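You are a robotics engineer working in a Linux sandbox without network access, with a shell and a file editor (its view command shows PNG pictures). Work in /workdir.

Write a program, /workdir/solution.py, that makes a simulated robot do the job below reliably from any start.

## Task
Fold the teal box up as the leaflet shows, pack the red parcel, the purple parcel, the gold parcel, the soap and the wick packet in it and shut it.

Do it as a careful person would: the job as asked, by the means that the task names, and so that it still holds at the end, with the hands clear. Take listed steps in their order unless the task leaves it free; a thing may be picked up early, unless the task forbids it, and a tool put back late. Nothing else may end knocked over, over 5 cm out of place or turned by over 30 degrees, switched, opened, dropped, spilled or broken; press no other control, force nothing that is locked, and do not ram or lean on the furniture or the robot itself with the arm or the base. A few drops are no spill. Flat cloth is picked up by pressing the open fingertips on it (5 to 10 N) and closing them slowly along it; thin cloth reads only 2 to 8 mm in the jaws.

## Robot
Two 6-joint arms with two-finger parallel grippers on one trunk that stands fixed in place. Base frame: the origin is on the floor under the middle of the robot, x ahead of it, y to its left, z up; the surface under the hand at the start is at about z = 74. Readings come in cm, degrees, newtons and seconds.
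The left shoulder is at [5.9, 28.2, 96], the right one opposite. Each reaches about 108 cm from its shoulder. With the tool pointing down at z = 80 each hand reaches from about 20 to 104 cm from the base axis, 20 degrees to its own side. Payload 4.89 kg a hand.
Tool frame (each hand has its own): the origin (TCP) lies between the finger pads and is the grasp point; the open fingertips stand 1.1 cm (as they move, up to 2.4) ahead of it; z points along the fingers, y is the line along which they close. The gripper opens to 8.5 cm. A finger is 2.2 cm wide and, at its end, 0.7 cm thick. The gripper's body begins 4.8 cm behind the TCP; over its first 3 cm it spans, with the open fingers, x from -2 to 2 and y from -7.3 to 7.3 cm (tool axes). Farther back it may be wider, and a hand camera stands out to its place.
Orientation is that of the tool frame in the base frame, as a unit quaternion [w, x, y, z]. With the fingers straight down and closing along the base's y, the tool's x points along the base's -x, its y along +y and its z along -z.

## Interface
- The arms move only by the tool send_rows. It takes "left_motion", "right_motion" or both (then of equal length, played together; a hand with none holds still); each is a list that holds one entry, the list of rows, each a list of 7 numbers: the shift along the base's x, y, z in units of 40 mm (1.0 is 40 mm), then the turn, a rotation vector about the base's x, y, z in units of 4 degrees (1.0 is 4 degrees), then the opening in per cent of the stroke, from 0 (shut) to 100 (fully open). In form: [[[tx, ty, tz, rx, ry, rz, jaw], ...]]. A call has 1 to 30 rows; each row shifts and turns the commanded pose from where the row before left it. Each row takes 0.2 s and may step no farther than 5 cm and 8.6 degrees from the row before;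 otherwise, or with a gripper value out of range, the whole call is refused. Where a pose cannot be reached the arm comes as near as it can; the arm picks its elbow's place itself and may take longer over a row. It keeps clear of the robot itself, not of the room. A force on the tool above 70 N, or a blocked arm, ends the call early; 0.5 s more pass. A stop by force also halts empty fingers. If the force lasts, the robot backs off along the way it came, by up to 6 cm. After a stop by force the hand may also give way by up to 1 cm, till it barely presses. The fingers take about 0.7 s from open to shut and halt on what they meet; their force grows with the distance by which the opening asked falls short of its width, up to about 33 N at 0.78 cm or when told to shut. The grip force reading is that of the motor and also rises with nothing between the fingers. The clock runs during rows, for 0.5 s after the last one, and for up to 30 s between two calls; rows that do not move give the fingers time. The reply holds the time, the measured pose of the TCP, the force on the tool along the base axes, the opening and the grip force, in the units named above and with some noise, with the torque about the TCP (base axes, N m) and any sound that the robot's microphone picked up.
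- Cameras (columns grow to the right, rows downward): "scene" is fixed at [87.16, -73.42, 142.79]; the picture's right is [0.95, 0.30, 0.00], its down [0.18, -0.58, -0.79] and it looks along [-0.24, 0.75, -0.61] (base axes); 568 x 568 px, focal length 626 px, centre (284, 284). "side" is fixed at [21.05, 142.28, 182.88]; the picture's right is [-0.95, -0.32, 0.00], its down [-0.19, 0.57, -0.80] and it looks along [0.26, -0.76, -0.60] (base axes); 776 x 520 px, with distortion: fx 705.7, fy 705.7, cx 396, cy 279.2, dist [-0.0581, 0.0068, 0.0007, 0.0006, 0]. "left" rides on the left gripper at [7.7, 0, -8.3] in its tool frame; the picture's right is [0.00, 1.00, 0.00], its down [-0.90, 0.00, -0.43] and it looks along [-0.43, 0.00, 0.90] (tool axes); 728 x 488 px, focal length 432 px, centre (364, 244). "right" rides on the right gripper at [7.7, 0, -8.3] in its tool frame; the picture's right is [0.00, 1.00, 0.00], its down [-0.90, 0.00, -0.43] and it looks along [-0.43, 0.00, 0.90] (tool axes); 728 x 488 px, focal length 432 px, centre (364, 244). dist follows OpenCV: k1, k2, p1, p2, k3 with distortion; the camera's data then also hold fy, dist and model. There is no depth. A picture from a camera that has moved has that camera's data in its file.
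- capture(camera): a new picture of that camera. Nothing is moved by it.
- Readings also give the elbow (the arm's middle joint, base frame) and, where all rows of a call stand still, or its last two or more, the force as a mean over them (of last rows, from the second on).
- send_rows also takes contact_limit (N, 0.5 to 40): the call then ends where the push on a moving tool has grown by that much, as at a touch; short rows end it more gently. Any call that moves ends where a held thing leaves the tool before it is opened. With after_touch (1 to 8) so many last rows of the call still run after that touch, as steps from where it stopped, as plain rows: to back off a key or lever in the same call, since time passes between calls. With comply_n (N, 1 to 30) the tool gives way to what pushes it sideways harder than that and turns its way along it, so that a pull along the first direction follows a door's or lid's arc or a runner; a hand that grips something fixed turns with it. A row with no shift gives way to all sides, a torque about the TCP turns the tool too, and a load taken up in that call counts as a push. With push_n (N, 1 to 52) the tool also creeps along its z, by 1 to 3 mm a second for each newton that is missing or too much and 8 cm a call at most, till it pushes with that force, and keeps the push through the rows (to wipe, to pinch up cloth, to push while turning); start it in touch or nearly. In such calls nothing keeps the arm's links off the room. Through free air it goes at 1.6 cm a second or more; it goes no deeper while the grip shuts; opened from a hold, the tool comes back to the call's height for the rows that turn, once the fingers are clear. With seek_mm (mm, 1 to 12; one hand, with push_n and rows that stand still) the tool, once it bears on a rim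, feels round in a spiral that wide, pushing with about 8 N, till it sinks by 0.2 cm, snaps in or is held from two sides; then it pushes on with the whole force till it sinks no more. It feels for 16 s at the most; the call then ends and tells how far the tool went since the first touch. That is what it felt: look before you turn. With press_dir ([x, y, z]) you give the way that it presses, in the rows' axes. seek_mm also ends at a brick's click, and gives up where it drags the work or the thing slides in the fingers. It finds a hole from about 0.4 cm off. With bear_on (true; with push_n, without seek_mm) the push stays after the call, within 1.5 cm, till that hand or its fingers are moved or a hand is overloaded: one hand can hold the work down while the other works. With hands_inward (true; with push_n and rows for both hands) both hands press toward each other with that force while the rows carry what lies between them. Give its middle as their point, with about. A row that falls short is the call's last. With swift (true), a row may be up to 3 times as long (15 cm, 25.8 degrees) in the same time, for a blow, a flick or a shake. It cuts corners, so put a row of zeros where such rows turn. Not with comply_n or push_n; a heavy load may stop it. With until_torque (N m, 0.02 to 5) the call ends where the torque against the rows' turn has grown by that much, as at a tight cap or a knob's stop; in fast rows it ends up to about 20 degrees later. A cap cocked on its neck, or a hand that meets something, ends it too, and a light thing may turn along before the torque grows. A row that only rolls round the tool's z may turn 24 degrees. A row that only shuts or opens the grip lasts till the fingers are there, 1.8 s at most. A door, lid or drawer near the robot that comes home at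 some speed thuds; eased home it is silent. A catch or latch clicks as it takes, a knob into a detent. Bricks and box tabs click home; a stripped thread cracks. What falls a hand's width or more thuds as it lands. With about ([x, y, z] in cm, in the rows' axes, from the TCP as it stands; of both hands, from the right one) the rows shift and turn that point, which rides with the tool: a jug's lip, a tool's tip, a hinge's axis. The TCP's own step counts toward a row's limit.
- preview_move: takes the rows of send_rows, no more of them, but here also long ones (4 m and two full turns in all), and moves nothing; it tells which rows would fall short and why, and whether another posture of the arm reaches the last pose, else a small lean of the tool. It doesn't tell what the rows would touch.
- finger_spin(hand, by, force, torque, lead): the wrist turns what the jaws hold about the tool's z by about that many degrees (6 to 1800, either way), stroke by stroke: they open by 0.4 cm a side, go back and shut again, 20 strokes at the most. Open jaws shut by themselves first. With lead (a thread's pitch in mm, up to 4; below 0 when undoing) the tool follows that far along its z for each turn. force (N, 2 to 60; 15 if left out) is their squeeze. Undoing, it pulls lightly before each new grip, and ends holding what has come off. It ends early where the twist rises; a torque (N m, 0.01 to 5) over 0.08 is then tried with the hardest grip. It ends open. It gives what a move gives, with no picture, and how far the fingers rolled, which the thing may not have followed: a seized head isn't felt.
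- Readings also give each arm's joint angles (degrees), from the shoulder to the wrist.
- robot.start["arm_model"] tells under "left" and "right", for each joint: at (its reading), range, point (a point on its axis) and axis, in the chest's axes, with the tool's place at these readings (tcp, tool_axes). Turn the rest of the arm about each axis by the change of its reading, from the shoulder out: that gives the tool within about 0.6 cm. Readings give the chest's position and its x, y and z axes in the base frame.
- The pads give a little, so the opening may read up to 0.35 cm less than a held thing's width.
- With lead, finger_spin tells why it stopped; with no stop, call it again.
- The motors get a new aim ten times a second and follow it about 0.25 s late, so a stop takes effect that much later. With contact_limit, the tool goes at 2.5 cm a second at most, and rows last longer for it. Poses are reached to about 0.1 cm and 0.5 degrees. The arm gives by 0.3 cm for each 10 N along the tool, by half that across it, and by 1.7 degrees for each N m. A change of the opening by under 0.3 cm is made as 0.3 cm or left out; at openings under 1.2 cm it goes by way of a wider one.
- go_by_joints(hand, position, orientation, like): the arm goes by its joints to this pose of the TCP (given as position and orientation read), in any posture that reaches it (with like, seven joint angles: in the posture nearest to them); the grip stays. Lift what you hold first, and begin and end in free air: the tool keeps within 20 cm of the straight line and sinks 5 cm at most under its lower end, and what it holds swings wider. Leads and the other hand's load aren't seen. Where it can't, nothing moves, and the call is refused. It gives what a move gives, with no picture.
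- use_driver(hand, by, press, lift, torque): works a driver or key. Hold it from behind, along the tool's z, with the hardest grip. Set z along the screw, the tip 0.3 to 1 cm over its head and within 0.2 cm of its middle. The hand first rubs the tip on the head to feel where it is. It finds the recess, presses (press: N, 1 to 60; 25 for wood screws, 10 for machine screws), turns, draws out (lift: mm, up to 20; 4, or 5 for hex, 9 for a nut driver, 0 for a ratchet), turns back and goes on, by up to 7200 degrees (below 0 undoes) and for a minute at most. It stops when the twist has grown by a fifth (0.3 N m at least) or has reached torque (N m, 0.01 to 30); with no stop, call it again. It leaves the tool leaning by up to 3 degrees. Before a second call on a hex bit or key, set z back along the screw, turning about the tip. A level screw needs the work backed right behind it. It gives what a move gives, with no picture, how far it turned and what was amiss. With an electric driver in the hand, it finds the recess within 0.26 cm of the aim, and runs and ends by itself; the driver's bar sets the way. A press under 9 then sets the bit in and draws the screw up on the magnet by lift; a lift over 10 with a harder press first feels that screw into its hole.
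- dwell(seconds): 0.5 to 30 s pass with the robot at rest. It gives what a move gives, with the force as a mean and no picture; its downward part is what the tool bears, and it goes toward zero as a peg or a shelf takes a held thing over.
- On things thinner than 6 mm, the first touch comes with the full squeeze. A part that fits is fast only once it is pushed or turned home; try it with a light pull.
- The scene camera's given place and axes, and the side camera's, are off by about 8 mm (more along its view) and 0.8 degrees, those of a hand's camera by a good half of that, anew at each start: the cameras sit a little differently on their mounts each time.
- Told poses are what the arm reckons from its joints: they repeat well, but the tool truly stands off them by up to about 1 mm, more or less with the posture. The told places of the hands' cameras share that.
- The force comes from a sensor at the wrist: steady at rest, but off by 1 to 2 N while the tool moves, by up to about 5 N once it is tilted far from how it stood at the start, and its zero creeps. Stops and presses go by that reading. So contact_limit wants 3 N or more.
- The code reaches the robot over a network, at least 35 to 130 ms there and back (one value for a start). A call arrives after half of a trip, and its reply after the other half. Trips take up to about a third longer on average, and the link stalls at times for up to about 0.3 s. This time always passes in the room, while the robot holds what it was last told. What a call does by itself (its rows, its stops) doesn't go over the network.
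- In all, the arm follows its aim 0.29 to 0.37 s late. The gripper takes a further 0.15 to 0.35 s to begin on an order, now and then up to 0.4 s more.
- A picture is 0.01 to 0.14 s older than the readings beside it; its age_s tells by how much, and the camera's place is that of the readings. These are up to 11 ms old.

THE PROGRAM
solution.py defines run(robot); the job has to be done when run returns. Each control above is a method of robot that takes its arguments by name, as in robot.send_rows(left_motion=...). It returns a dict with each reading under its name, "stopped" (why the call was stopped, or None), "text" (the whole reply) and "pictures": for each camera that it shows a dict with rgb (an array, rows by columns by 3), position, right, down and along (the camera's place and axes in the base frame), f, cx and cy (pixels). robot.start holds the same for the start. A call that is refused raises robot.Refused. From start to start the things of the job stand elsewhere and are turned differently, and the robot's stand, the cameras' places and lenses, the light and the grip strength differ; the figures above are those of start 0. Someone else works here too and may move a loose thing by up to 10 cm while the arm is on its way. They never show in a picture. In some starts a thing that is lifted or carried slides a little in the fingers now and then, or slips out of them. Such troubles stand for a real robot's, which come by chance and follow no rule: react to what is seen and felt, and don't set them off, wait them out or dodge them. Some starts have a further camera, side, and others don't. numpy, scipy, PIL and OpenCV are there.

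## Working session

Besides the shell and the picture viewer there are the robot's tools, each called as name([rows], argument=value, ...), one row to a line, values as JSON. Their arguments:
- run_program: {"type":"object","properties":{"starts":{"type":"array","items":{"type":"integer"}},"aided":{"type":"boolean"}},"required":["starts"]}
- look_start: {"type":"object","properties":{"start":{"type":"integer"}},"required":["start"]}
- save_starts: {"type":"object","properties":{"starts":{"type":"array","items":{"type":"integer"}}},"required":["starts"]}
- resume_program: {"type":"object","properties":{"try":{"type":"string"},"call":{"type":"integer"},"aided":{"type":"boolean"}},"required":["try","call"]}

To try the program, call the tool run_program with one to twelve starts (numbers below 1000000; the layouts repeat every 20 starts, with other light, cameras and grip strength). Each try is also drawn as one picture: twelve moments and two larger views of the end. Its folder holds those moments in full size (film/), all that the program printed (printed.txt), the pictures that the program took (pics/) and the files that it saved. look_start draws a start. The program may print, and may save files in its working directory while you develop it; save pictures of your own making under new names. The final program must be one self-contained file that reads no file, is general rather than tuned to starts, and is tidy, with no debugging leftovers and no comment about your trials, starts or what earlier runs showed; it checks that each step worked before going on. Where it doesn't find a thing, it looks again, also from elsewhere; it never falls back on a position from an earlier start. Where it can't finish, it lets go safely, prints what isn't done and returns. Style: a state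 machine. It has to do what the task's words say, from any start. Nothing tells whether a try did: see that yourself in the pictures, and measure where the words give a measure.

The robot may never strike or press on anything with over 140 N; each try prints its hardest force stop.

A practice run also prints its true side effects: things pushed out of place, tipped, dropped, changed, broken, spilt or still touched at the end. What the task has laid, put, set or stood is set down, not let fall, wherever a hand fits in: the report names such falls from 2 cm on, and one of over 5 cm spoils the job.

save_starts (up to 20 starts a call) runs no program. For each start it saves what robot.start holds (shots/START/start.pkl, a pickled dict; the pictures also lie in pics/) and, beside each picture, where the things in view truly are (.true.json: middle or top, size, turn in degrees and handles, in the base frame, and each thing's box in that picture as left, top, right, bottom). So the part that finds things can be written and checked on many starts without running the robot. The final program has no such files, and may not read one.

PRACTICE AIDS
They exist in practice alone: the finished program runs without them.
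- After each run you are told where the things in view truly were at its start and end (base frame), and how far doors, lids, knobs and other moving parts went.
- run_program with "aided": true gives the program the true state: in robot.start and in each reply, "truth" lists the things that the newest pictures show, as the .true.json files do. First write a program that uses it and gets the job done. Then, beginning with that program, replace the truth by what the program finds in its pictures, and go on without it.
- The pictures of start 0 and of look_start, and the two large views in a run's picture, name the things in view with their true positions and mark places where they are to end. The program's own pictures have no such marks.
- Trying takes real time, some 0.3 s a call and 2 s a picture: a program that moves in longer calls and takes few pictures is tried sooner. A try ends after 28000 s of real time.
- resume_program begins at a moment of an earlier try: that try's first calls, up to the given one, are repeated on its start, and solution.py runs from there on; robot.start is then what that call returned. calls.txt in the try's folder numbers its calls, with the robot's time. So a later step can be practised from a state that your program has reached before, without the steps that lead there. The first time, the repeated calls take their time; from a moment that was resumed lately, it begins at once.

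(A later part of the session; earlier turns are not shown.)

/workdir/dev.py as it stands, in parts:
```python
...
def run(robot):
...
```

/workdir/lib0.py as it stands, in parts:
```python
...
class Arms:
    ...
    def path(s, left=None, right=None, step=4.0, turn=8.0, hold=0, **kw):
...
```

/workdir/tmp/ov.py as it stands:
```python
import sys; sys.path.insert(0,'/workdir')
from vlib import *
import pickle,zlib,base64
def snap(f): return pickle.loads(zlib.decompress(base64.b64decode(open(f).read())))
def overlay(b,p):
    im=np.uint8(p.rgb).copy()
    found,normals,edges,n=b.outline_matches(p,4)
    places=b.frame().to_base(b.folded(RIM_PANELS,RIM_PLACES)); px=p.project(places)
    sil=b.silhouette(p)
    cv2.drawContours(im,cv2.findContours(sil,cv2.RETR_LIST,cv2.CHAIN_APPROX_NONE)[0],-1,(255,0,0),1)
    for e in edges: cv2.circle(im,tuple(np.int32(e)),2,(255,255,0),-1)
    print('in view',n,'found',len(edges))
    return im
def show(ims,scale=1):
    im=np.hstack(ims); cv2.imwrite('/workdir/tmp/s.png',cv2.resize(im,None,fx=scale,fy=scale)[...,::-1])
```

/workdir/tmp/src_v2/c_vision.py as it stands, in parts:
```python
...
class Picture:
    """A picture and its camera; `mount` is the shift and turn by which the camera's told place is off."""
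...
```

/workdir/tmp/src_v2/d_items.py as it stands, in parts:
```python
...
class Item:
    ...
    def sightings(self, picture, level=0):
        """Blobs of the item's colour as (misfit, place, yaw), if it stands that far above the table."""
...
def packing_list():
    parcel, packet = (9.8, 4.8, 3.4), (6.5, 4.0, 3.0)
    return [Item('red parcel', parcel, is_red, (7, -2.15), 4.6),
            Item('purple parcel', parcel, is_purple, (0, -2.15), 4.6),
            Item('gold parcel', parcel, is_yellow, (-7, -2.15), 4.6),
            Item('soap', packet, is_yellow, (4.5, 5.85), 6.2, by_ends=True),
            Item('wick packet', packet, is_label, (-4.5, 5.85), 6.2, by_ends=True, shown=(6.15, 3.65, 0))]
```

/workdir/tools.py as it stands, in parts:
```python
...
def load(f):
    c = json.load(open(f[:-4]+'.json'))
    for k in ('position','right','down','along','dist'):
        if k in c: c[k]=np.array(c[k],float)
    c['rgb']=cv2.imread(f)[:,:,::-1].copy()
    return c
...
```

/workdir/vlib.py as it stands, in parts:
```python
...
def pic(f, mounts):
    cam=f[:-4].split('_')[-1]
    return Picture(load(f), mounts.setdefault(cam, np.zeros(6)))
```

run_program(starts=[122,139,124,126,127,133], aided=true)

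```text
start 122: the program ran to its end; ended at 855 s after 314 calls; force stops 0; side effects: none; picture: runs/063_start122/film.png
truly, at the start (base frame, cm): teal box middle [78.1, -24.0, 74.1], turned 10.0 degrees; red parcel middle [62.9, -52.9, 75.7], turned 5.0 degrees; teal box inside top [78.1, -23.8, 74.3], turned 10.0 degrees; purple parcel middle [90.1, -50.3, 75.7], turned 111.0 degrees; gold parcel middle [63.0, 33.1, 75.7], turned 93.0 degrees; soap middle [73.8, -52.6, 75.5], turned -19.0 degrees; wick packet middle [64.0, 18.7, 75.5], turned 91.0 degrees; teal box left lid wing middle [60.3, -1.6, 74.1], turned to 0.0 degrees (shut 90.0, open 0.0); teal box lid middle [73.8, 0.4, 74.1], turned to 0.0 degrees (shut 90.0, open 0.0); teal box lid flap middle [71.8, 11.9, 74.1], turned to 0.0 degrees (shut 90.0, open 0.0); teal box left front ear middle [65.9, -39.0, 74.1], turned to 0.0 degrees (shut 90.0, open 0.0); teal box left back ear middle [61.6, -14.1, 74.1], turned to 0.0 degrees (shut 90.0, open 0.0); teal box back wall middle [75.9, -11.5, 74.1], turned to -0.0 degrees (shut 90.0, open 0.0); teal box left side middle [63.7, -26.5, 74.1], turned to 0.0 degrees (shut 90.0, open 0.0); teal box right lid wing middle [87.2, 3.1, 74.1], turned to 0.0 degrees (shut 90.0, open 0.0); teal box front wall middle [80.3, -36.4, 74.1], turned to -0.0 degrees (shut 90.0, open 0.0)
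truly, at the end (base frame, cm): teal box middle [63.9, -26.8, 74.1], turned 5.0 degrees; teal box inside top [63.9, -26.6, 74.3], turned 5.0 degrees; purple parcel middle [64.1, -28.8, 76.0], turned 95.0 degrees; gold parcel middle [57.1, -29.7, 76.0], turned 94.0 degrees; soap middle [67.8, -20.4, 75.8], turned 4.0 degrees; wick packet middle [59.0, -21.4, 75.8], turned 4.0 degrees; teal box wall top middle [64.7, -36.6, 79.1], turned to 82.3 degrees (shut 90.0, open 0.0); teal box front wall middle [64.8, -36.9, 76.6], turned to 89.5 degrees (shut 90.0, open 0.0); teal box inner wall middle [64.7, -36.2, 76.7], turned to 96.8 degrees (shut 90.0, open 0.0); teal box lid flap middle [64.6, -35.4, 76.6], turned to 102.6 degrees (shut 90.0, open 0.0); teal box right front ear middle [74.0, -35.8, 76.6], turned to 89.6 degrees (shut 90.0, open 0.0); teal box lid middle [63.9, -26.3, 78.8], turned to 90.9 degrees (shut 90.0, open 0.0); teal box left lid wing middle [52.2, -27.6, 76.8], turned to 87.8 degrees (shut 90.0, open 0.0); teal box left side middle [51.8, -27.8, 76.6], turned to 89.5 degrees (shut 90.0, open 0.0); teal box right lid wing middle [75.2, -25.7, 76.9], turned to 100.5 degrees (shut 90.0, open 0.0); teal box right side middle [76.1, -25.8, 76.6], turned to 89.5 degrees (shut 90.0, open 0.0)
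truly, parts that move: teal box left lid wing turns from 90 (shut) to 0 (open) degrees: 0 at the start, -0.8 to 99.3 on the way, 87.8 at the end; teal box lid turns from 90 (shut) to 0 (open) degrees: 0 at the start, -2.7 to 90.9 on the way, 90.9 at the end; teal box lid flap turns from 90 (shut) to 0 (open) degrees: 0 at the start, 0 to 172 on the way, 102.6 at the end; teal box left front ear turns from 90 (shut) to 0 (open) degrees: 0 at the start, -47 to 150 on the way, 89.6 at the end; teal box left back ear turns from 90 (shut) to 0 (open) degrees: 0 at the start, -47 to 163.5 on the way, 96.3 at the end; teal box back wall turns from 90 (shut) to 0 (open) degrees: -0 at the start, -0.4 to 90.7 on the way, 90.7 at the end; teal box left side turns from 90 (shut) to 0 (open) degrees: 0 at the start, -1.1 to 151.3 on the way, 89.5 at the end; teal box right lid wing turns from 90 (shut) to 0 (open) degrees: 0 at the start, 0 to 170.2 on the way, 100.5 at the end
<su0><fosi9>  drag left [-12.17   0.07   0.  ]
  drag left [-1.83  1.29  0.  ]
[0 2][88 91]<fofrea54>  ear 86  ear 88<rafrwa68>[1]F 9.0 <roinwa78><sefrwa89>[89]    #93 ['heard: click, click']
<fobaea94>  ear 96  ear 98<rabawa115>[0][31]<laliop129>[0]<pa137>g 9.3<pa155>g 8.1<pa172>g 8.8<pa189>  spot#192 soap True [  6.87 -28.95] -14 err[-0.14  0.72] -13 z75.5
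g 18.6<pa206>g 8.5<folied223>[ 0  0 -2][101  45 117]<brliup261>[0][36]<swli283>[89 28]<tuwi292>z1z2z3z4<prli302><chli305>[90 90][91 90]END t855 fwing=100 nwing=88 flap=103 lid=91 top=82 inner=97

start 139: the program ran to its end; ended at 843 s after 308 calls; force stops 0; side effects: none; picture: runs/063_start139/film.png
truly, at the start (base frame, cm): teal box middle [64.3, -18.1, 74.1], turned 20.0 degrees; red parcel middle [68.3, -50.5, 75.7], turned 88.0 degrees; teal box inside top [64.2, -18.0, 74.3], turned 20.0 degrees; purple parcel middle [88.1, -40.0, 75.7], turned -105.0 degrees; gold parcel middle [60.8, 34.9, 75.7], turned -156.0 degrees; soap middle [60.8, -51.3, 75.5], turned 92.0 degrees; wick packet middle [49.5, 33.3, 75.5], turned -38.0 degrees; teal box left front ear middle [54.9, -35.1, 74.1], turned to 0.0 degrees (shut 90.0, open 0.0); teal box lid flap middle [51.8, 16.1, 74.1], turned to 0.0 degrees (shut 90.0, open 0.0); teal box lid middle [55.8, 5.1, 74.1], turned to 0.0 degrees (shut 90.0, open 0.0); teal box left side middle [50.6, -23.1, 74.1], turned to 0.0 degrees (shut 90.0, open 0.0); teal box right lid wing middle [68.5, 10.1, 74.1], turned to 0.0 degrees (shut 90.0, open 0.0); teal box left lid wing middle [42.9, 0.7, 74.1], turned to 0.0 degrees (shut 90.0, open 0.0); teal box back wall middle [60.0, -6.3, 74.1], turned to -0.0 degrees (shut 90.0, open 0.0); teal box front wall middle [68.6, -30.0, 74.1], turned to -0.0 degrees (shut 90.0, open 0.0); teal box wall top middle [69.6, -32.6, 74.1], turned to -0.0 degrees (shut 90.0, open 0.0)
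truly, at the end (base frame, cm): teal box middle [67.7, -19.7, 74.1], turned 20.0 degrees; red parcel middle [74.9, -19.4, 76.0], turned 110.0 degrees; teal box inside top [67.7, -19.5, 74.3], turned 20.0 degrees; purple parcel middle [68.4, -21.7, 76.0], turned -71.0 degrees; gold parcel middle [61.8, -24.0, 76.0], turned -71.0 degrees; soap middle [70.0, -12.5, 75.8], turned 20.0 degrees; wick packet middle [61.6, -15.6, 75.8], turned 19.0 degrees; teal box wall top middle [71.1, -28.9, 79.1], turned to 82.8 degrees (shut 90.0, open 0.0); teal box left front ear middle [62.4, -32.1, 76.6], turned to 89.6 degrees (shut 90.0, open 0.0); teal box front wall middle [71.2, -29.2, 76.6], turned to 89.5 degrees (shut 90.0, open 0.0); teal box inner wall middle [70.9, -28.6, 76.7], turned to 96.3 degrees (shut 90.0, open 0.0); teal box lid flap middle [70.7, -27.8, 76.5], turned to 102.5 degrees (shut 90.0, open 0.0); teal box right front ear middle [79.7, -25.8, 76.6], turned to 89.6 degrees (shut 90.0, open 0.0); teal box lid middle [67.6, -19.3, 78.8], turned to 90.9 degrees (shut 90.0, open 0.0); teal box left lid wing middle [56.6, -23.5, 76.8], turned to 87.8 degrees (shut 90.0, open 0.0); teal box left side middle [56.3, -23.8, 76.6], turned to 89.5 degrees (shut 90.0, open 0.0)
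truly, parts that move: teal box left front ear turns from 90 (shut) to 0 (open) degrees: 0 at the start, -48.1 to 149.5 on the way, 89.6 at the end; teal box lid flap turns from 90 (shut) to 0 (open) degrees: 0 at the start, 0 to 172 on the way, 102.5 at the end; teal box lid turns from 90 (shut) to 0 (open) degrees: 0 at the start, 0 to 90.9 on the way, 90.9 at the end; teal box left side turns from 90 (shut) to 0 (open) degrees: 0 at the start, 0 to 151.6 on the way, 89.5 at the end; teal box right lid wing turns from 90 (shut) to 0 (open) degrees: 0 at the start, 0 to 169.9 on the way, 100.3 at the end; teal box left lid wing turns from 90 (shut) to 0 (open) degrees: 0 at the start, 0 to 96.5 on the way, 87.8 at the end; teal box back wall turns from 90 (shut) to 0 (open) degrees: -0 at the start, -0.8 to 90.7 on the way, 90.7 at the end; teal box front wall turns from 90 (shut) to 0 (open) degrees: -0 at the start, -0 to 90.5 on the way, 89.5 at the end
<su0><fosi9>[1 1][87 91]<fofrea40>  ear 89  ear 89<rafrwa54>[0]F 9.3 <roinwa64><sefrwa75>[90]    #79 ['heard: click, click']
<fobaea80>  drag right [ 1.87 -0.71  0.  ]
  ear 98  ear 98<rabawa108>[0][34]<laliop123>[0]<pa131>g 8.9<pa149>g 9.4<pa166>g 8.5<pa183>g 19.2<pa200>g 9.6<folied217>[1 2 2][101  44 104]<brliup255>[0][39]<swli277>[92 26]<tuwi286>z4z3z5z5<prli296><chli299>[90 90][94 90]END t843 nwing=88 flap=102 lid=91 top=83 inner=96

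start 124: the program ran to its end; ended at 902 s after 341 calls; force stops 0; side effects: none; picture: runs/063_start124/film.png
truly, at the start (base frame, cm): teal box middle [71.1, -19.1, 74.1], turned 7.0 degrees; red parcel middle [67.2, -50.1, 75.7], turned -96.0 degrees; teal box inside top [71.0, -18.9, 74.3], turned 7.0 degrees; purple parcel middle [74.9, -48.3, 75.7], turned -95.0 degrees; gold parcel middle [74.2, 33.3, 75.7], turned -79.0 degrees; soap middle [83.4, -49.4, 75.5], turned -144.0 degrees; wick packet middle [62.7, 31.1, 75.5], turned -98.0 degrees; teal box left lid wing middle [54.7, 4.2, 74.1], turned to 0.0 degrees (shut 90.0, open 0.0); teal box lid flap middle [66.9, 17.1, 74.1], turned to 0.0 degrees (shut 90.0, open 0.0); teal box lid middle [68.2, 5.5, 74.1], turned to 0.0 degrees (shut 90.0, open 0.0); teal box left front ear middle [58.0, -33.4, 74.1], turned to 0.0 degrees (shut 90.0, open 0.0); teal box inner wall middle [73.1, -37.1, 74.1], turned to 0.0 degrees (shut 90.0, open 0.0); teal box left back ear middle [55.1, -8.3, 74.1], turned to 0.0 degrees (shut 90.0, open 0.0); teal box wall top middle [72.8, -34.4, 74.1], turned to -0.0 degrees (shut 90.0, open 0.0); teal box front wall middle [72.5, -31.6, 74.1], turned to -0.0 degrees (shut 90.0, open 0.0); teal box back wall middle [69.6, -6.6, 74.1], turned to -0.0 degrees (shut 90.0, open 0.0)
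truly, at the end (base frame, cm): teal box middle [68.6, -19.1, 74.1], turned 4.0 degrees; red parcel middle [75.7, -20.7, 76.0], turned -87.0 degrees; teal box inside top [68.6, -18.9, 74.3], turned 4.0 degrees; purple parcel middle [68.7, -21.4, 76.0], turned -87.0 degrees; gold parcel middle [61.6, -21.7, 76.0], turned -87.0 degrees; soap middle [72.7, -12.8, 75.8], turned -177.0 degrees; wick packet middle [63.7, -13.5, 75.8], turned -177.0 degrees; teal box wall top middle [69.2, -28.9, 79.1], turned to 83.1 degrees (shut 90.0, open 0.0); teal box left front ear middle [60.0, -29.5, 76.6], turned to 89.6 degrees (shut 90.0, open 0.0); teal box front wall middle [69.2, -29.2, 76.6], turned to 89.5 degrees (shut 90.0, open 0.0); teal box inner wall middle [69.2, -28.5, 76.7], turned to 96.0 degrees (shut 90.0, open 0.0); teal box lid flap middle [69.2, -27.7, 76.5], turned to 102.6 degrees (shut 90.0, open 0.0); teal box right front ear middle [78.5, -28.3, 76.6], turned to 89.6 degrees (shut 90.0, open 0.0); teal box lid middle [68.6, -18.6, 78.7], turned to 91.2 degrees (shut 90.0, open 0.0); teal box left lid wing middle [56.9, -19.6, 76.8], turned to 87.8 degrees (shut 90.0, open 0.0); teal box left side middle [56.5, -19.8, 76.6], turned to 89.5 degrees (shut 90.0, open 0.0)
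truly, parts that move: teal box left lid wing turns from 90 (shut) to 0 (open) degrees: 0 at the start, -0.6 to 101.7 on the way, 87.8 at the end; teal box lid flap turns from 90 (shut) to 0 (open) degrees: 0 at the start, 0 to 172 on the way, 102.6 at the end; teal box lid turns from 90 (shut) to 0 (open) degrees: 0 at the start, -2.7 to 91.2 on the way, 91.2 at the end; teal box left front ear turns from 90 (shut) to 0 (open) degrees: 0 at the start, -49.4 to 150.9 on the way, 89.6 at the end; teal box inner wall turns from 90 (shut) to 0 (open) degrees: 0 at the start, 0 to 107.7 on the way, 96 at the end; teal box left back ear turns from 90 (shut) to 0 (open) degrees: 0 at the start, -49.3 to 162.9 on the way, 95.9 at the end; teal box wall top turns from 90 (shut) to 0 (open) degrees: -0 at the start, -0 to 97.7 on the way, 83.1 at the end; teal box front wall turns from 90 (shut) to 0 (open) degrees: -0 at the start, -0 to 90.8 on the way, 89.5 at the end
<su0><fosi9>  drag left [-2.76  2.32  0.  ]
[1 2][88 91]<fofrea47>  ear 88  ear 88<rafrwa61>[0]F 10.5 <roinwa72><sefrwa83>[90]    #87 ['heard: click, click']
<fobaea88>  ear 97  ear 98<rabawa109>[0][31]<laliop123>[0]<pa131>g 7.4<pa149>g 7.2<pa166>g 7.9<pa183>!! #192 the soap has left the fingers
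    top=81 inner=98 fbear=95
<pa198>g 17.2<pa215><pa221><pa227><pa233>g 7.4<folied250>[ 0  0 -2][101  44 104]<brliup288>[0][35]<swli310>[91 26]<tuwi319>z2z2z4z6<prli329><chli332>[90 90][90 90]END t902 nwing=88 flap=103 lid=91 top=83 inner=96

start 126: the program ran to its end; ended at 843 s after 306 calls; force stops 0; side effects: none; picture: runs/063_start126/film.png
truly, at the start (base frame, cm): teal box middle [59.4, -12.4, 74.1], turned 5.0 degrees; red parcel middle [47.0, -41.9, 75.7], turned -46.0 degrees; teal box inside top [59.4, -12.2, 74.3], turned 5.0 degrees; purple parcel middle [59.7, -41.0, 75.7], turned 83.0 degrees; gold parcel middle [56.8, 43.7, 75.7], turned 16.0 degrees; soap middle [69.0, -40.5, 75.5], turned -156.0 degrees; wick packet middle [73.2, 35.0, 75.5], turned 163.0 degrees; teal box lid middle [57.5, 12.3, 74.1], turned to 0.0 degrees (shut 90.0, open 0.0); teal box left lid wing middle [43.8, 11.5, 74.1], turned to 0.0 degrees (shut 90.0, open 0.0); teal box lid flap middle [56.5, 23.9, 74.1], turned to 0.0 degrees (shut 90.0, open 0.0); teal box back wall middle [58.4, 0.2, 74.1], turned to -0.0 degrees (shut 90.0, open 0.0); teal box inner wall middle [60.9, -30.5, 74.1], turned to 0.0 degrees (shut 90.0, open 0.0); teal box wall top middle [60.7, -27.7, 74.1], turned to -0.0 degrees (shut 90.0, open 0.0); teal box right lid wing middle [71.0, 13.7, 74.1], turned to 0.0 degrees (shut 90.0, open 0.0); teal box left back ear middle [43.9, -1.0, 74.1], turned to 0.0 degrees (shut 90.0, open 0.0); teal box front wall middle [60.5, -25.0, 74.1], turned to -0.0 degrees (shut 90.0, open 0.0)
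truly, at the end (base frame, cm): teal box middle [61.6, -13.0, 74.1], turned 4.0 degrees; red parcel middle [68.7, -14.3, 76.0], turned -86.0 degrees; teal box inside top [61.6, -12.9, 74.3], turned 4.0 degrees; purple parcel middle [61.8, -15.3, 76.0], turned 94.0 degrees; gold parcel middle [54.9, -15.7, 76.0], turned 94.0 degrees; soap middle [65.6, -6.4, 75.8], turned -176.0 degrees; wick packet middle [56.8, -7.6, 75.8], turned -176.0 degrees; teal box wall top middle [62.3, -22.9, 79.1], turned to 82.5 degrees (shut 90.0, open 0.0); teal box left front ear middle [53.1, -23.5, 76.6], turned to 89.6 degrees (shut 90.0, open 0.0); teal box front wall middle [62.4, -23.2, 76.6], turned to 89.5 degrees (shut 90.0, open 0.0); teal box inner wall middle [62.3, -22.5, 76.7], turned to 96.6 degrees (shut 90.0, open 0.0); teal box lid flap middle [62.3, -21.7, 76.5], turned to 102.6 degrees (shut 90.0, open 0.0); teal box right front ear middle [71.6, -22.2, 76.6], turned to 89.6 degrees (shut 90.0, open 0.0); teal box lid middle [61.6, -12.6, 78.8], turned to 91.0 degrees (shut 90.0, open 0.0); teal box left lid wing middle [49.9, -13.7, 76.8], turned to 87.8 degrees (shut 90.0, open 0.0); teal box left side middle [49.5, -13.9, 76.6], turned to 89.5 degrees (shut 90.0, open 0.0)
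truly, parts that move: teal box lid turns from 90 (shut) to 0 (open) degrees: 0 at the start, -2.7 to 91 on the way, 91 at the end; teal box left lid wing turns from 90 (shut) to 0 (open) degrees: 0 at the start, 0 to 98.8 on the way, 87.8 at the end; teal box lid flap turns from 90 (shut) to 0 (open) degrees: 0 at the start, 0 to 172 on the way, 102.6 at the end; teal box back wall turns from 90 (shut) to 0 (open) degrees: -0 at the start, -0.6 to 90.7 on the way, 90.7 at the end; teal box inner wall turns from 90 (shut) to 0 (open) degrees: 0 at the start, 0 to 108.1 on the way, 96.6 at the end; teal box wall top turns from 90 (shut) to 0 (open) degrees: -0 at the start, -0 to 98.4 on the way, 82.5 at the end; teal box right lid wing turns from 90 (shut) to 0 (open) degrees: 0 at the start, 0 to 168.9 on the way, 99.7 at the end; teal box left back ear turns from 90 (shut) to 0 (open) degrees: 0 at the start, -51.2 to 163.6 on the way, 96.5 at the end
<su0><fosi9>  drag left [1.08 0.91 0.  ]
[1 2][87 92]<fofrea47>  ear 90  ear 90<rafrwa61>[1]F 8.3 <roinwa71><sefrwa82>[90]    #86 ['heard: click, click']
<fobaea87>  ear 98  ear 98<rabawa108>[0][31]<laliop122>[0]<pa130>g 14.5<pa148>g 12.8<pa165>g 11.4<pa182>g 16.9<pa199>g 12.4<folied216>[2 0 1][ 99  45 104]<brliup254>[0][36]<swli275>[90 27]<tuwi284>z1z0z0z0<prli294><chli297>[90 90][90 90]END t843 nwing=88 flap=103 lid=91 top=82 inner=97

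start 127: the program ran to its end; ended at 888 s after 320 calls; force stops 0; side effects: none; picture: runs/063_start127/film.png
truly, at the start (base frame, cm): teal box middle [58.6, -14.7, 74.1], turned 19.0 degrees; red parcel middle [71.7, -40.2, 75.7], turned -59.0 degrees; teal box inside top [58.5, -14.5, 74.3], turned 19.0 degrees; purple parcel middle [45.8, -44.7, 75.7], turned 35.0 degrees; gold parcel middle [42.8, 33.1, 75.7], turned 163.0 degrees; soap middle [62.1, -52.1, 75.5], turned -76.0 degrees; wick packet middle [71.6, 16.5, 75.5], turned 32.0 degrees; teal box left front ear middle [49.0, -31.5, 74.1], turned to 0.0 degrees (shut 90.0, open 0.0); teal box wall top middle [63.6, -29.2, 74.1], turned to -0.0 degrees (shut 90.0, open 0.0); teal box inner wall middle [64.5, -31.8, 74.1], turned to 0.0 degrees (shut 90.0, open 0.0); teal box front wall middle [62.7, -26.6, 74.1], turned to -0.0 degrees (shut 90.0, open 0.0); teal box left side middle [44.7, -19.5, 74.1], turned to 0.0 degrees (shut 90.0, open 0.0); teal box right lid wing middle [63.2, 13.5, 74.1], turned to 0.0 degrees (shut 90.0, open 0.0); teal box lid middle [50.4, 8.7, 74.1], turned to 0.0 degrees (shut 90.0, open 0.0); teal box right back ear middle [68.2, 2.0, 74.1], turned to 0.0 degrees (shut 90.0, open 0.0); teal box back wall middle [54.4, -2.7, 74.1], turned to -0.0 degrees (shut 90.0, open 0.0)
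truly, at the end (base frame, cm): teal box middle [60.7, -14.0, 74.1], turned 18.0 degrees; red parcel middle [67.9, -13.7, 76.0], turned -73.0 degrees; teal box inside top [60.7, -13.8, 74.3], turned 18.0 degrees; purple parcel middle [61.3, -16.3, 76.0], turned 107.0 degrees; gold parcel middle [54.5, -18.1, 76.0], turned 107.0 degrees; soap middle [63.1, -6.7, 75.8], turned -162.0 degrees; wick packet middle [54.6, -9.6, 75.8], turned 17.0 degrees; teal box wall top middle [63.7, -23.4, 79.1], turned to 83.5 degrees (shut 90.0, open 0.0); teal box left front ear middle [54.9, -26.2, 76.6], turned to 89.6 degrees (shut 90.0, open 0.0); teal box front wall middle [63.8, -23.7, 76.6], turned to 89.4 degrees (shut 90.0, open 0.0); teal box inner wall middle [63.6, -23.0, 76.7], turned to 95.6 degrees (shut 90.0, open 0.0); teal box lid flap middle [63.4, -22.3, 76.6], turned to 102.6 degrees (shut 90.0, open 0.0); teal box right front ear middle [72.5, -20.6, 76.6], turned to 89.6 degrees (shut 90.0, open 0.0); teal box lid middle [60.6, -13.6, 78.8], turned to 90.7 degrees (shut 90.0, open 0.0); teal box left lid wing middle [49.4, -17.4, 76.9], turned to 87.8 degrees (shut 90.0, open 0.0); teal box left side middle [49.1, -17.7, 76.6], turned to 89.5 degrees (shut 90.0, open 0.0)
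truly, parts that move: teal box left front ear turns from 90 (shut) to 0 (open) degrees: 0 at the start, -51.7 to 150.4 on the way, 89.6 at the end; teal box wall top turns from 90 (shut) to 0 (open) degrees: -0 at the start, -0 to 98.4 on the way, 83.5 at the end; teal box inner wall turns from 90 (shut) to 0 (open) degrees: 0 at the start, 0 to 106.8 on the way, 95.6 at the end; teal box front wall turns from 90 (shut) to 0 (open) degrees: -0 at the start, -0 to 90.8 on the way, 89.4 at the end; teal box left side turns from 90 (shut) to 0 (open) degrees: 0 at the start, 0 to 152.6 on the way, 89.5 at the end; teal box right lid wing turns from 90 (shut) to 0 (open) degrees: 0 at the start, 0 to 169.4 on the way, 100.1 at the end; teal box lid turns from 90 (shut) to 0 (open) degrees: 0 at the start, -2.7 to 90.7 on the way, 90.7 at the end; teal box right back ear turns from 90 (shut) to 0 (open) degrees: 0 at the start, -27.9 to 162.8 on the way, 96 at the end
<su0><fosi9>  drag left [-0.29  2.22  0.  ]
[2 0][87 92]<fofrea47>  ear 88  ear 89<rafrwa61>[1]F 7.9 <roinwa72><sefrwa83>[89]    #87 ['heard: click, click']
<fobaea88>  drag right [2.22 0.26 0.  ]
  ear 98  ear 98<rabawa116>[0][32]<laliop132>[0]<pa140>g 8.7<pa158>  spot#163 purp False [-24.24 -25.74] 15 err[5.3  3.92] -0 z75.7
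g 9.3<pa179>g 9.8<pa196>g 17.8<pa213>g 9.4<folied230>[ 0  0 -2][101  45 111]<brliup268>[0][36]<swli289>[91 25]<tuwi298>z2z1z1z1z1<prli308><chli311>[90 90][94 90]END t888 nwing=88 flap=103 lid=91 top=84 inner=96

start 133: the program ran to its end; ended at 940 s after 362 calls; force stops 0; side effects: none; picture: runs/063_start133/film.png
truly, at the start (base frame, cm): teal box middle [68.2, -8.3, 74.1], turned 5.0 degrees; red parcel middle [52.5, -35.7, 75.7], turned -100.0 degrees; teal box inside top [68.1, -8.1, 74.3], turned 5.0 degrees; purple parcel middle [78.7, -38.7, 75.7], turned -29.0 degrees; gold parcel middle [55.1, 41.6, 75.7], turned 159.0 degrees; soap middle [67.1, -34.2, 75.5], turned 179.0 degrees; wick packet middle [70.5, 45.8, 75.5], turned 150.0 degrees; teal box inner wall middle [69.6, -26.4, 74.1], turned to 0.0 degrees (shut 90.0, open 0.0); teal box wall top middle [69.4, -23.7, 74.1], turned to -0.0 degrees (shut 90.0, open 0.0); teal box front wall middle [69.2, -20.9, 74.1], turned to -0.0 degrees (shut 90.0, open 0.0); teal box left front ear middle [54.6, -22.2, 74.1], turned to 0.0 degrees (shut 90.0, open 0.0); teal box left lid wing middle [52.6, 15.6, 74.1], turned to 0.0 degrees (shut 90.0, open 0.0); teal box right front ear middle [83.7, -19.9, 74.1], turned to 0.0 degrees (shut 90.0, open 0.0); teal box lid middle [66.2, 16.3, 74.1], turned to 0.0 degrees (shut 90.0, open 0.0); teal box left back ear middle [52.6, 3.0, 74.1], turned to 0.0 degrees (shut 90.0, open 0.0); teal box lid flap middle [65.2, 28.0, 74.1], turned to 0.0 degrees (shut 90.0, open 0.0)
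truly, at the end (base frame, cm): teal box middle [65.7, -7.9, 74.1], turned 0.0 degrees; red parcel middle [72.6, -10.0, 76.0], turned -90.0 degrees; teal box inside top [65.7, -7.7, 74.3], turned 0.0 degrees; purple parcel middle [65.6, -10.0, 76.0], turned -90.0 degrees; gold parcel middle [58.6, -10.1, 76.0], turned 90.0 degrees; soap middle [70.0, -1.9, 75.8], turned -179.0 degrees; wick packet middle [61.0, -1.7, 75.8], turned -180.0 degrees; teal box wall top middle [65.8, -17.7, 79.1], turned to 82.7 degrees (shut 90.0, open 0.0); teal box left front ear middle [56.6, -17.8, 76.6], turned to 89.6 degrees (shut 90.0, open 0.0); teal box front wall middle [65.8, -18.0, 76.6], turned to 89.5 degrees (shut 90.0, open 0.0); teal box inner wall middle [65.8, -17.3, 76.7], turned to 96.4 degrees (shut 90.0, open 0.0); teal box lid flap middle [65.8, -16.6, 76.6], turned to 102.5 degrees (shut 90.0, open 0.0); teal box right front ear middle [75.1, -17.6, 76.6], turned to 89.6 degrees (shut 90.0, open 0.0); teal box lid middle [65.7, -7.4, 78.8], turned to 90.7 degrees (shut 90.0, open 0.0); teal box left lid wing middle [54.0, -7.8, 76.9], turned to 87.8 degrees (shut 90.0, open 0.0); teal box left side middle [53.6, -7.9, 76.6], turned to 89.4 degrees (shut 90.0, open 0.0)
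truly, parts that move: teal box inner wall turns from 90 (shut) to 0 (open) degrees: 0 at the start, 0 to 108.6 on the way, 96.4 at the end; teal box wall top turns from 90 (shut) to 0 (open) degrees: -0 at the start, -0 to 98.3 on the way, 82.7 at the end; teal box front wall turns from 90 (shut) to 0 (open) degrees: -0 at the start, -0 to 90.5 on the way, 89.5 at the end; teal box left front ear turns from 90 (shut) to 0 (open) degrees: 0 at the start, -45.5 to 152.6 on the way, 89.6 at the end; teal box left lid wing turns from 90 (shut) to 0 (open) degrees: 0 at the start, 0 to 101.5 on the way, 87.8 at the end; teal box right front ear turns from 90 (shut) to 0 (open) degrees: 0 at the start, -28.8 to 146.1 on the way, 89.6 at the end; teal box lid turns from 90 (shut) to 0 (open) degrees: 0 at the start, -2.7 to 90.7 on the way, 90.7 at the end; teal box left back ear turns from 90 (shut) to 0 (open) degrees: 0 at the start, -45.4 to 162.8 on the way, 95.9 at the end
<su0><fosi9>  drag left [-1.84  2.15  0.  ]
[1 4][86 91]<fofrea47>  ear 86  ear 90<rafrwa61>[1]F 10.4 <roinwa71><sefrwa82>[89]    #86 ['heard: click, click']
<fobaea87>  ear 98  ear 98<rabawa108>[0][31]<laliop122>[0]<pa130>!! #140 the red parcel has left the fingers
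    flap=1 top=82 inner=97 nbear=96
<pa146>  spot#149 red  False [ -5.89 -16.53] 75 err[-6.21 -7.62] 2 z75.7
  spot#151 red  False [ -5.89 -16.53] 75 err[-6.21 -7.62] 2 z75.7
g 7.4<pa173>g 7.1<pa190>g 7.3<pa207>g 18.4<pa224>g 6.9  spot#238 wick False [-4.46  5.89] -31 err[0.   0.19] 31 z75.8
!! #238 the wick packet does not lie in its slot
    top=82 inner=97 fbear=96 nbear=96
<pa244><pa250><pa256><pa262><pa268><folied274>[ 1  1 -1]  edge -0.31
  look#311 l 65.7 -6.1 3.2 q0.80 [ 96.  53. 104.] err[ 0.47 -0.21] -0.2 t0 fwing=100 nwing=39 flap=103
<brliup311>[1][36]<swli332>[87 29]<tuwi341>z2z-0z2z3<prli350><chli353>[95 90][94 90]END t940 nwing=88 flap=102 lid=91 top=83 inner=96
```

```bash
cd /workdir; cp -r src tmp/src_v3; sed -n '137,146p' runs/063_start133/calls.txt | cut -c1-260; echo; sed -n '189,194p' runs/063_start124/calls.txt | cut -c1-260; echo; sed -n '155,160p' runs/060_start100/calls.txt | cut -c1-260; grep -n "capture" runs/063_start133/calls.txt | awk -F: '{print NR": "$2}' | cut -c1-40 | sed -n '18,48p' | tr '\n' ';'; ls runs/063_start133/pics | tr '\n' ' ' | cut -c1-1500; cat tools.py
```

```text
137 397.3 s send_rows
138 399.1 s send_rows
139 401.4 s send_rows
140 403.4 s send_rows
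141 403.4 s capture
142 405.8 s send_rows
143 408.2 s send_rows
144 410.3 s send_rows
145 412.5 s send_rows
146 412.6 s capture

189 492.0 s send_rows
190 493.8 s send_rows
191 496.3 s send_rows
192 498.9 s send_rows
193 498.9 s capture
194 501.7 s send_rows

155 426.8 s send_rows
156 428.6 s send_rows
157 430.9 s send_rows
158 433.1 s send_rows
159 433.2 s capture
160 435.6 s send_rows
18: 110 319.9 s capture;19: 122 356.8 s capture;20: 130 383.6 s capture;21: 134 393.4 s capture;22: 136 395.9 s capture;23: 141 403.4 s capture;24: 146 412.6 s capture;25: 149 417.8 s capture;26: 151 420.3 s capture;27: 153 424.2 s capture;28: 154 424.3 s capture;29: 156 427.6 s capture;30: 157 427.7 s capture;31: 159 431.7 s capture;32: 161 433.9 s capture;33: 170 452.1 s capture;34: 173 456.5 s capture;35: 176 463.9 s capture;36: 178 466.2 s capture;37: 187 484.4 s capture;38: 190 493.0 s capture;39: 193 500.1 s capture;40: 195 502.5 s capture;41: 204 521.6 s capture;42: 207 530.1 s capture;43: 210 534.9 s capture;44: 212 537.4 s capture;45: 221 555.1 s capture;46: 224 559.5 s capture;47: 227 567.2 s capture;48: 229 569.5 s capture;000_left.json 000_left.png 000_right.json 000_right.png 000_scene.json 000_scene.png 000_side.json 000_side.png 002_left.json 002_left.png 003_right.json 003_right.png 006_left.json 006_left.png 007_right.json 007_right.png 009_left.json 009_left.png 010_right.json 010_right.png 014_right.json 014_right.png 023_right.json 023_right.png 031_right.json 031_right.png 064_right.json 064_right.png 066_right.json 066_right.png 083_right.json 083_right.png 085_right.json 085_right.png 111_right.json 111_right.png 118_left.json 118_left.png 125_left.json 125_left.png 140_left.json 140_left.png 142_left.json 142_left.png 156_left.json 156_left.png 165_left.json 165_left.png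 169_right.json 169_right.png 172_right.json 172_right.png 177_scene.json 177_scene.png 182_right.json 182_right.png 185_right.json 185_right.png 187_right.json 187_right.png 189_left.json 189_left.png 190_right.json 190_right.png 193_left.json 193_left.png 194_right.json 194_right.png 196_right.json 196_right.png 198_right.json 198_right.png 208_right.json 208_right.png 211_right.json 211_right.png 214_right.json 214_right.png 216_right.json 216_right.png 226_right.json 226_right.png 229_right.json 229_right.png 232_left.json 232_left.png 234_left.json 234_left.png 244_left.json 244_left.png 247_right.json 247_right.png 251_right.json 251_right.png 253_right.json 253_right.png 262_right.json 262_right.png 265_right.json 265_right.png 269_left.json 269_left.png 271_left.json 271_left.png 280_left.json 280_left.png 2
import numpy as np, cv2, json, glob, sys
def load(f):
    c = json.load(open(f[:-4]+'.json'))
    for k in ('position','right','down','along','dist'):
        if k in c: c[k]=np.array(c[k],float)
    c['rgb']=cv2.imread(f)[:,:,::-1].copy()
    return c
def project(c,P):
    d=P-c['position']; z=d@c['along']; x=d@c['right']/z; y=d@c['down']/z
    if 'dist' in c:
        k1,k2,p1,p2,k3=c['dist']; r2=x*x+y*y; g=1+k1*r2+k2*r2**2+k3*r2**3
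        x,y=x*g+2*p1*x*y+p2*(r2+2*x*x), y*g+p1*(r2+2*y*y)+2*p2*x*y
    return np.stack([c['cx']+c['f']*x, c['cy']+c.get('fy',c['f'])*y],-1)
def ortho(c,o,yaw,ur,vr,z,res=0.05):
    u=np.arange(ur[0],ur[1],res); v=np.arange(vr[1],vr[0],-res)
    U,V=np.meshgrid(u,v); a=np.radians(yaw)
    P=np.stack([o[0]+U*np.cos(a)-V*np.sin(a),o[1]+U*np.sin(a)+V*np.cos(a),np.full_like(U,z)],-1)
    q=project(c,P).astype(np.float32)-0.5
    return cv2.remap(c['rgb'],q[...,0],q[...,1],cv2.INTER_CUBIC)
def grid(im,ur,vr,res,step=2):
    im=im.copy()
    for u in np.arange(np.ceil(ur[0]/step)*step,ur[1],step):
        x=int(round((u-ur[0])/res)); im[:12,x]=255; cv2.putText(im,str(int(u)),(x+2,24),0,0.4,(255,0,0),1)
    for v in np.arange(np.ceil(vr[0]/step)*step,vr[1],step):
        y=min(im.shape[0]-1,int(round((vr[1]-v)/res))); im[y,:12]=255; cv2.putText(im,str(int(v)),(14,y+4),0,0.4,(255,0,0),1)
    return im
def sheet(files,out,cols=2,scale=1.0,size=None):
    ims=[cv2.imread(f) for f in files]
    H=max(i.shape[0] for i in ims); W=max(i.shape[1] for i in ims)
    t=[]
    for f,i in zip(files,ims):
        p=np.zeros((H,W,3),np.uint8); p[:i.shape[0],:i.shape[1]]=i
        p=cv2.resize(p,None,fx=scale,fy=scale,interpolation=cv2.INTER_AREA if scale<1 else cv2.INTER_CUBIC)
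        cv2.putText(p,f.split('/')[-1][:-4],(4,16),0,0.55,(0,0,255),2); t.append(p)
    while len(t)%cols: t.append(np.zeros_like(t[0]))
    cv2.imwrite(out,np.vstack([np.hstack(t[i:i+cols]) for i in range(0,len(t),cols)]))
if __name__=='__main__':
    # tools.py run cols scale pattern...
    run=sorted(glob.glob(f'runs/{sys.argv[1]}*'))[-1] if sys.argv[1]!='last' else sorted(glob.glob('runs/*'))[-1]
    fs=[]
    for p in sys.argv[4:]: fs+=sorted(f for f in glob.glob(f'{run}/pics/{p}.png') if '/000_' not in f)
    print(run,[f.split('/')[-1] for f in fs])
    sheet(fs,'tmp/s.png',int(sys.argv[2]),float(sys.argv[3]))
```

```bash
cd /workdir && python3 tools.py 063_start133 3 0.58 172_right 177_scene 185_right 187_right 196_right 280_left
```

```text
runs/063_start133 ['172_right.png', '177_scene.png', '185_right.png', '187_right.png', '196_right.png', '280_left.png']
```

View /workdir/tmp/s.png

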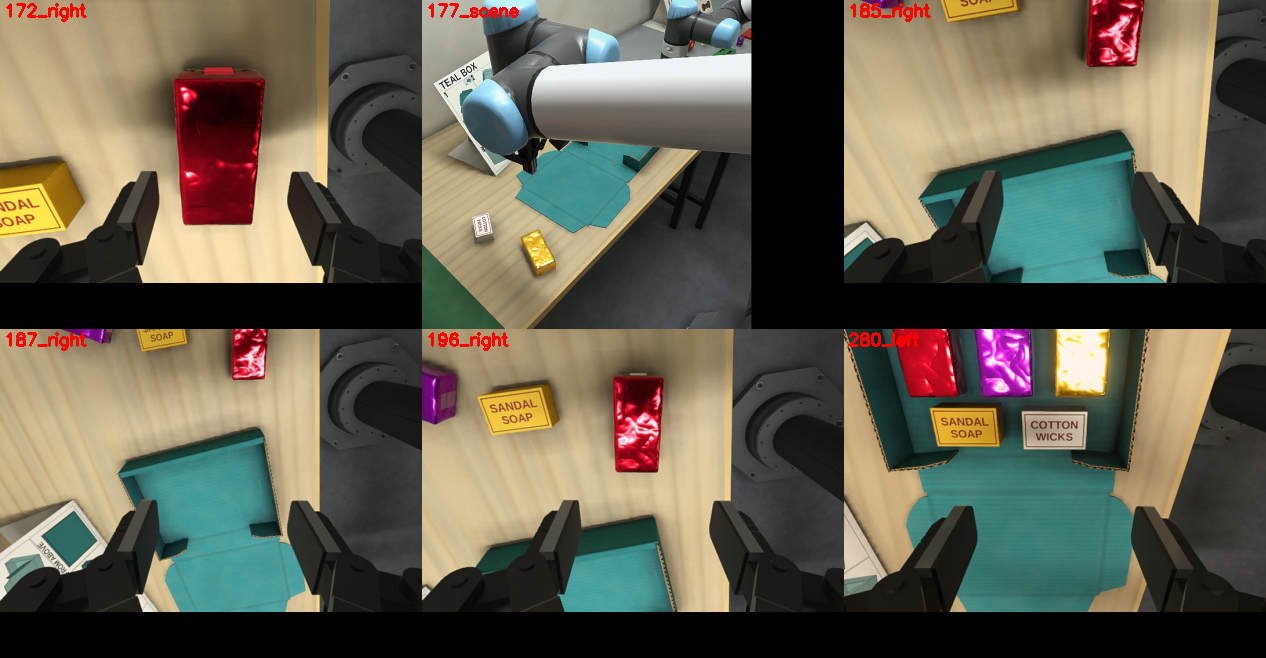

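```bash
cd /workdir && cat vlib.py tmp/wk.py; cat > tmp/w1.py <<'EOF'
import sys; sys.path.insert(0,'/workdir')
from vlib import *
import tools
f=sys.argv[1]
c=tools.load(f); P=Picture(c,np.zeros(6)); it=packing_list()[int(sys.argv[2])]
print([(round(m,2),p.round(1),round(y)) for m,p,y in it.sightings(P,0.28)])
m=it.colour(P.rgb); im=c['rgb'].copy(); im[m]=(0,255,0)
cv2.imwrite('tmp/s.png',np.hstack([c['rgb'],im])[:300,:,::-1])
EOF
python3 tmp/w1.py runs/063_start133/pics/280_left.png 4
```

```text
import glob, json, cv2, numpy as np, sys
np.set_printoptions(precision=2, suppress=True, linewidth=200)
for f in sorted(glob.glob('/workdir/src/[a-y]_*.py')):
    exec(compile(open(f).read(), f, 'exec'))
from tools import load
from kin import layouts
def pic(f, mounts):
    cam=f[:-4].split('_')[-1]
    return Picture(load(f), mounts.setdefault(cam, np.zeros(6)))
import sys; sys.path.insert(0,'/workdir/tmp')
from ov import *
import os
from multiprocessing import Pool
def label2(rgb):
    ground = cv2.morphologyEx(rgb, cv2.MORPH_CLOSE, np.ones((11, 11), np.uint8)) + 1
    red, green, blue = cv2.split(1 - rgb / ground)
    paleness = ground.min(axis=2) / ground.max(axis=2)
    faint = (green > 0.08) & (red > 0.3 * green) & (green - red > 0.025) & (np.abs(blue - green) < 0.03 + 0.2 * green)
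    return faint & (paleness > 0.82) & (ground[..., 1] > 70) | is_red(rgb) & (green > 0.25) & (paleness > 0.55)
def one(run):
    snaps=sorted(glob.glob(run+'/snap_*.txt'),key=lambda f:int(f.split('_')[-1][:-4]))
    if not snaps: return ''
    ds=[snap(s) for s in snaps]; d=ds[0]
    w0=d['items'][4][0]; out=run[5:]+': '
    last=ds[-1]; slot=Frame((last['box']['x'],last['box']['y'],74),last['box']['yaw']).to_base(vec(-4.5,5.85,0))
    for f in sorted(glob.glob(run+'/pics/*.png')):
        if '000_' in f or 'scene' in f or 'side' in f: continue
        c=json.load(open(f[:-4]+'.json')); pos,al=np.array(c['position']),np.array(c['along'])
        for w,tag in ((w0,''),(slot,'s')):
            dv=w+Z*3-pos; dist=np.linalg.norm(dv)
            if dist<33 and dv@al/dist>0.975 and (tag or int(f.split('/')[-1][:3])>150) and abs(np.array(c['right'])[2])<0.3 and (not tag or (29<dist<31.5 and 'left' in f)):
                p=pic(f,d['mounts']); res=[]
                for col in (is_label,label2):
                    it=packing_list()[4]; it.colour=col
                    s=[x for x in it.sightings(p,CARD*bool(tag)) if np.linalg.norm(x[1]-w)<12]
                    res.append(min(s,key=lambda x:x[0]) if s else None)
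                if any(r is not None for r in res):
                    out+=f"[{f.split('/')[-1][:3]}{tag} d{dist:.0f} "+'|'.join(f"{r[0]:.2f},{np.linalg.norm((r[1]-w)[:2]):.1f}" if r else '-' for r in res)+'] '
    fs=sorted(f for f in glob.glob(f'{run}/pics/*.png') if '000_' not in f and 'scene' not in f)[:6]
    ps=[pic(f,d['mounts']) for f in fs]; pre=''
    for col in (is_label,label2):
        it=packing_list()[4]; it.colour=col
        s=[x for p in ps for x in it.sightings(p)]
        good=[x[0] for x in s if np.linalg.norm(x[1]-w0)<2]; bad=[x[0] for x in s if np.linalg.norm(x[1]-w0)>=2]
        pre+=f'{np.round(sorted(good),2)} bad{min(bad,default=9):.2f} '
    return pre+out
runs=[r for r in sorted(glob.glob('runs/0*')) if int(r[5:8]) in (42,43,44,46) or int(r[5:8])>=57]
with Pool(4) as P:
    for o in P.map(one,runs): print(o[:220])
[]
```

View /workdir/tmp/s.png

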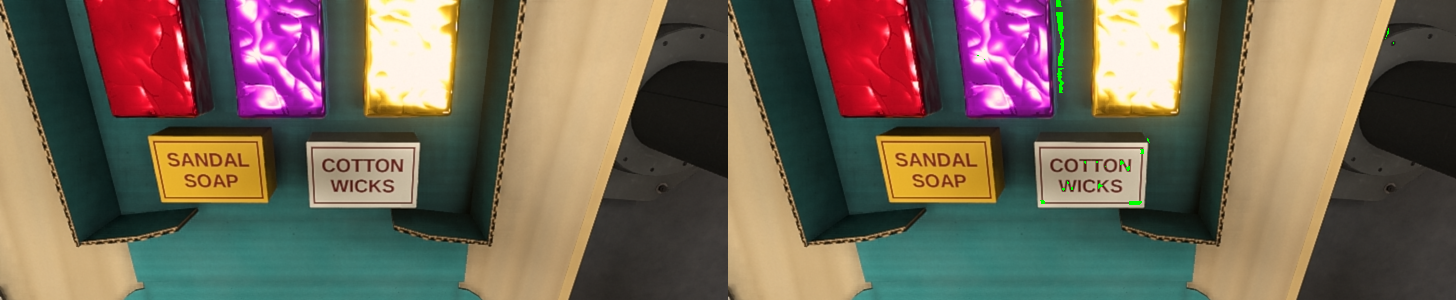

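```bash
cd /workdir && cat tmp/ov.py | head -30; cat > tmp/wb.py <<'EOF'
import sys; sys.path.insert(0,'/workdir')
from vlib import *
from multiprocessing import Pool
runs=[r for r in sorted(glob.glob('runs/0*')) if int(r[5:8]) in (42,43,44,46,57,58,60,63) and len(glob.glob(r+'/snap_9.txt'))]
def one(run):
    fs=sorted(f for f in glob.glob(f'{run}/pics/*.png') if '000_' not in f and 'scene' not in f)[:6]
    out=[]
    for cam in ('left','right'):
        W=[];T=[]
        for f in fs:
            if cam in f:
                p=pic(f,{}); W.append(p.rgb[p.wood]); T.append(p.rgb[p.teal])
        w=np.median(np.vstack(W),0); t=np.median(np.vstack(T),0)
        out.append((run[5:],cam[0],*w,*t))
    return out
with Pool(4) as P: R=[x for o in P.map(one,runs) for x in o]
A=np.array([r[2:] for r in R]); L=np.log(A)
F=np.c_[L[:,0]-L[:,1],L[:,2]-L[:,1],L[:,3]-L[:,4],L[:,5]-L[:,4],L[:,1],L[:,4]]
print(len(F)); print('mean',np.exp(F.mean(0))); print('std',F.std(0).round(3)); print('min',np.exp(F.min(0))); print('max',np.exp(F.max(0))); print(np.corrcoef(F.T))
for r,f in zip(R,F):
    if '133' in r[0] or 'start87' in r[0]: print(r[:2],np.exp(f))
EOF
python3 tmp/wb.py
```

```text
import sys; sys.path.insert(0,'/workdir')
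from vlib import *
import pickle,zlib,base64
def snap(f): return pickle.loads(zlib.decompress(base64.b64decode(open(f).read())))
def overlay(b,p):
    im=np.uint8(p.rgb).copy()
    found,normals,edges,n=b.outline_matches(p,4)
    places=b.frame().to_base(b.folded(RIM_PANELS,RIM_PLACES)); px=p.project(places)
    sil=b.silhouette(p)
    cv2.drawContours(im,cv2.findContours(sil,cv2.RETR_LIST,cv2.CHAIN_APPROX_NONE)[0],-1,(255,0,0),1)
    for e in edges: cv2.circle(im,tuple(np.int32(e)),2,(255,255,0),-1)
    print('in view',n,'found',len(edges))
    return im
def show(ims,scale=1):
    im=np.hstack(ims); cv2.imwrite('/workdir/tmp/s.png',cv2.resize(im,None,fx=scale,fy=scale)[...,::-1])
62
mean [  1.11   0.79   0.47   1.01 177.83 157.99]
std [0.03 0.03 0.04 0.03 0.12 0.12]
min [  1.03   0.73   0.43   0.94 147.05 130.58]
max [  1.27   0.85   0.54   1.07 228.78 203.01]
[[ 1.   -0.57  0.85 -0.61 -0.3  -0.24]
 [-0.57  1.   -0.45  0.95  0.31  0.26]
 [ 0.85 -0.45  1.   -0.61  0.18  0.24]
 [-0.61  0.95 -0.61  1.    0.09  0.03]
 [-0.3   0.31  0.18  0.09  1.    0.96]
 [-0.24  0.26  0.24  0.03  0.96  1.  ]]
('057_start87', 'l') [  1.1    0.81   0.45   1.04 178.52 157.05]
('057_start87', 'r') [  1.11   0.82   0.45   1.05 163.36 147.34]
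('063_start133', 'l') [  1.18   0.73   0.49   0.94 161.8  140.04]
('063_start133', 'r') [  1.12   0.77   0.46   0.98 163.12 141.96]
```

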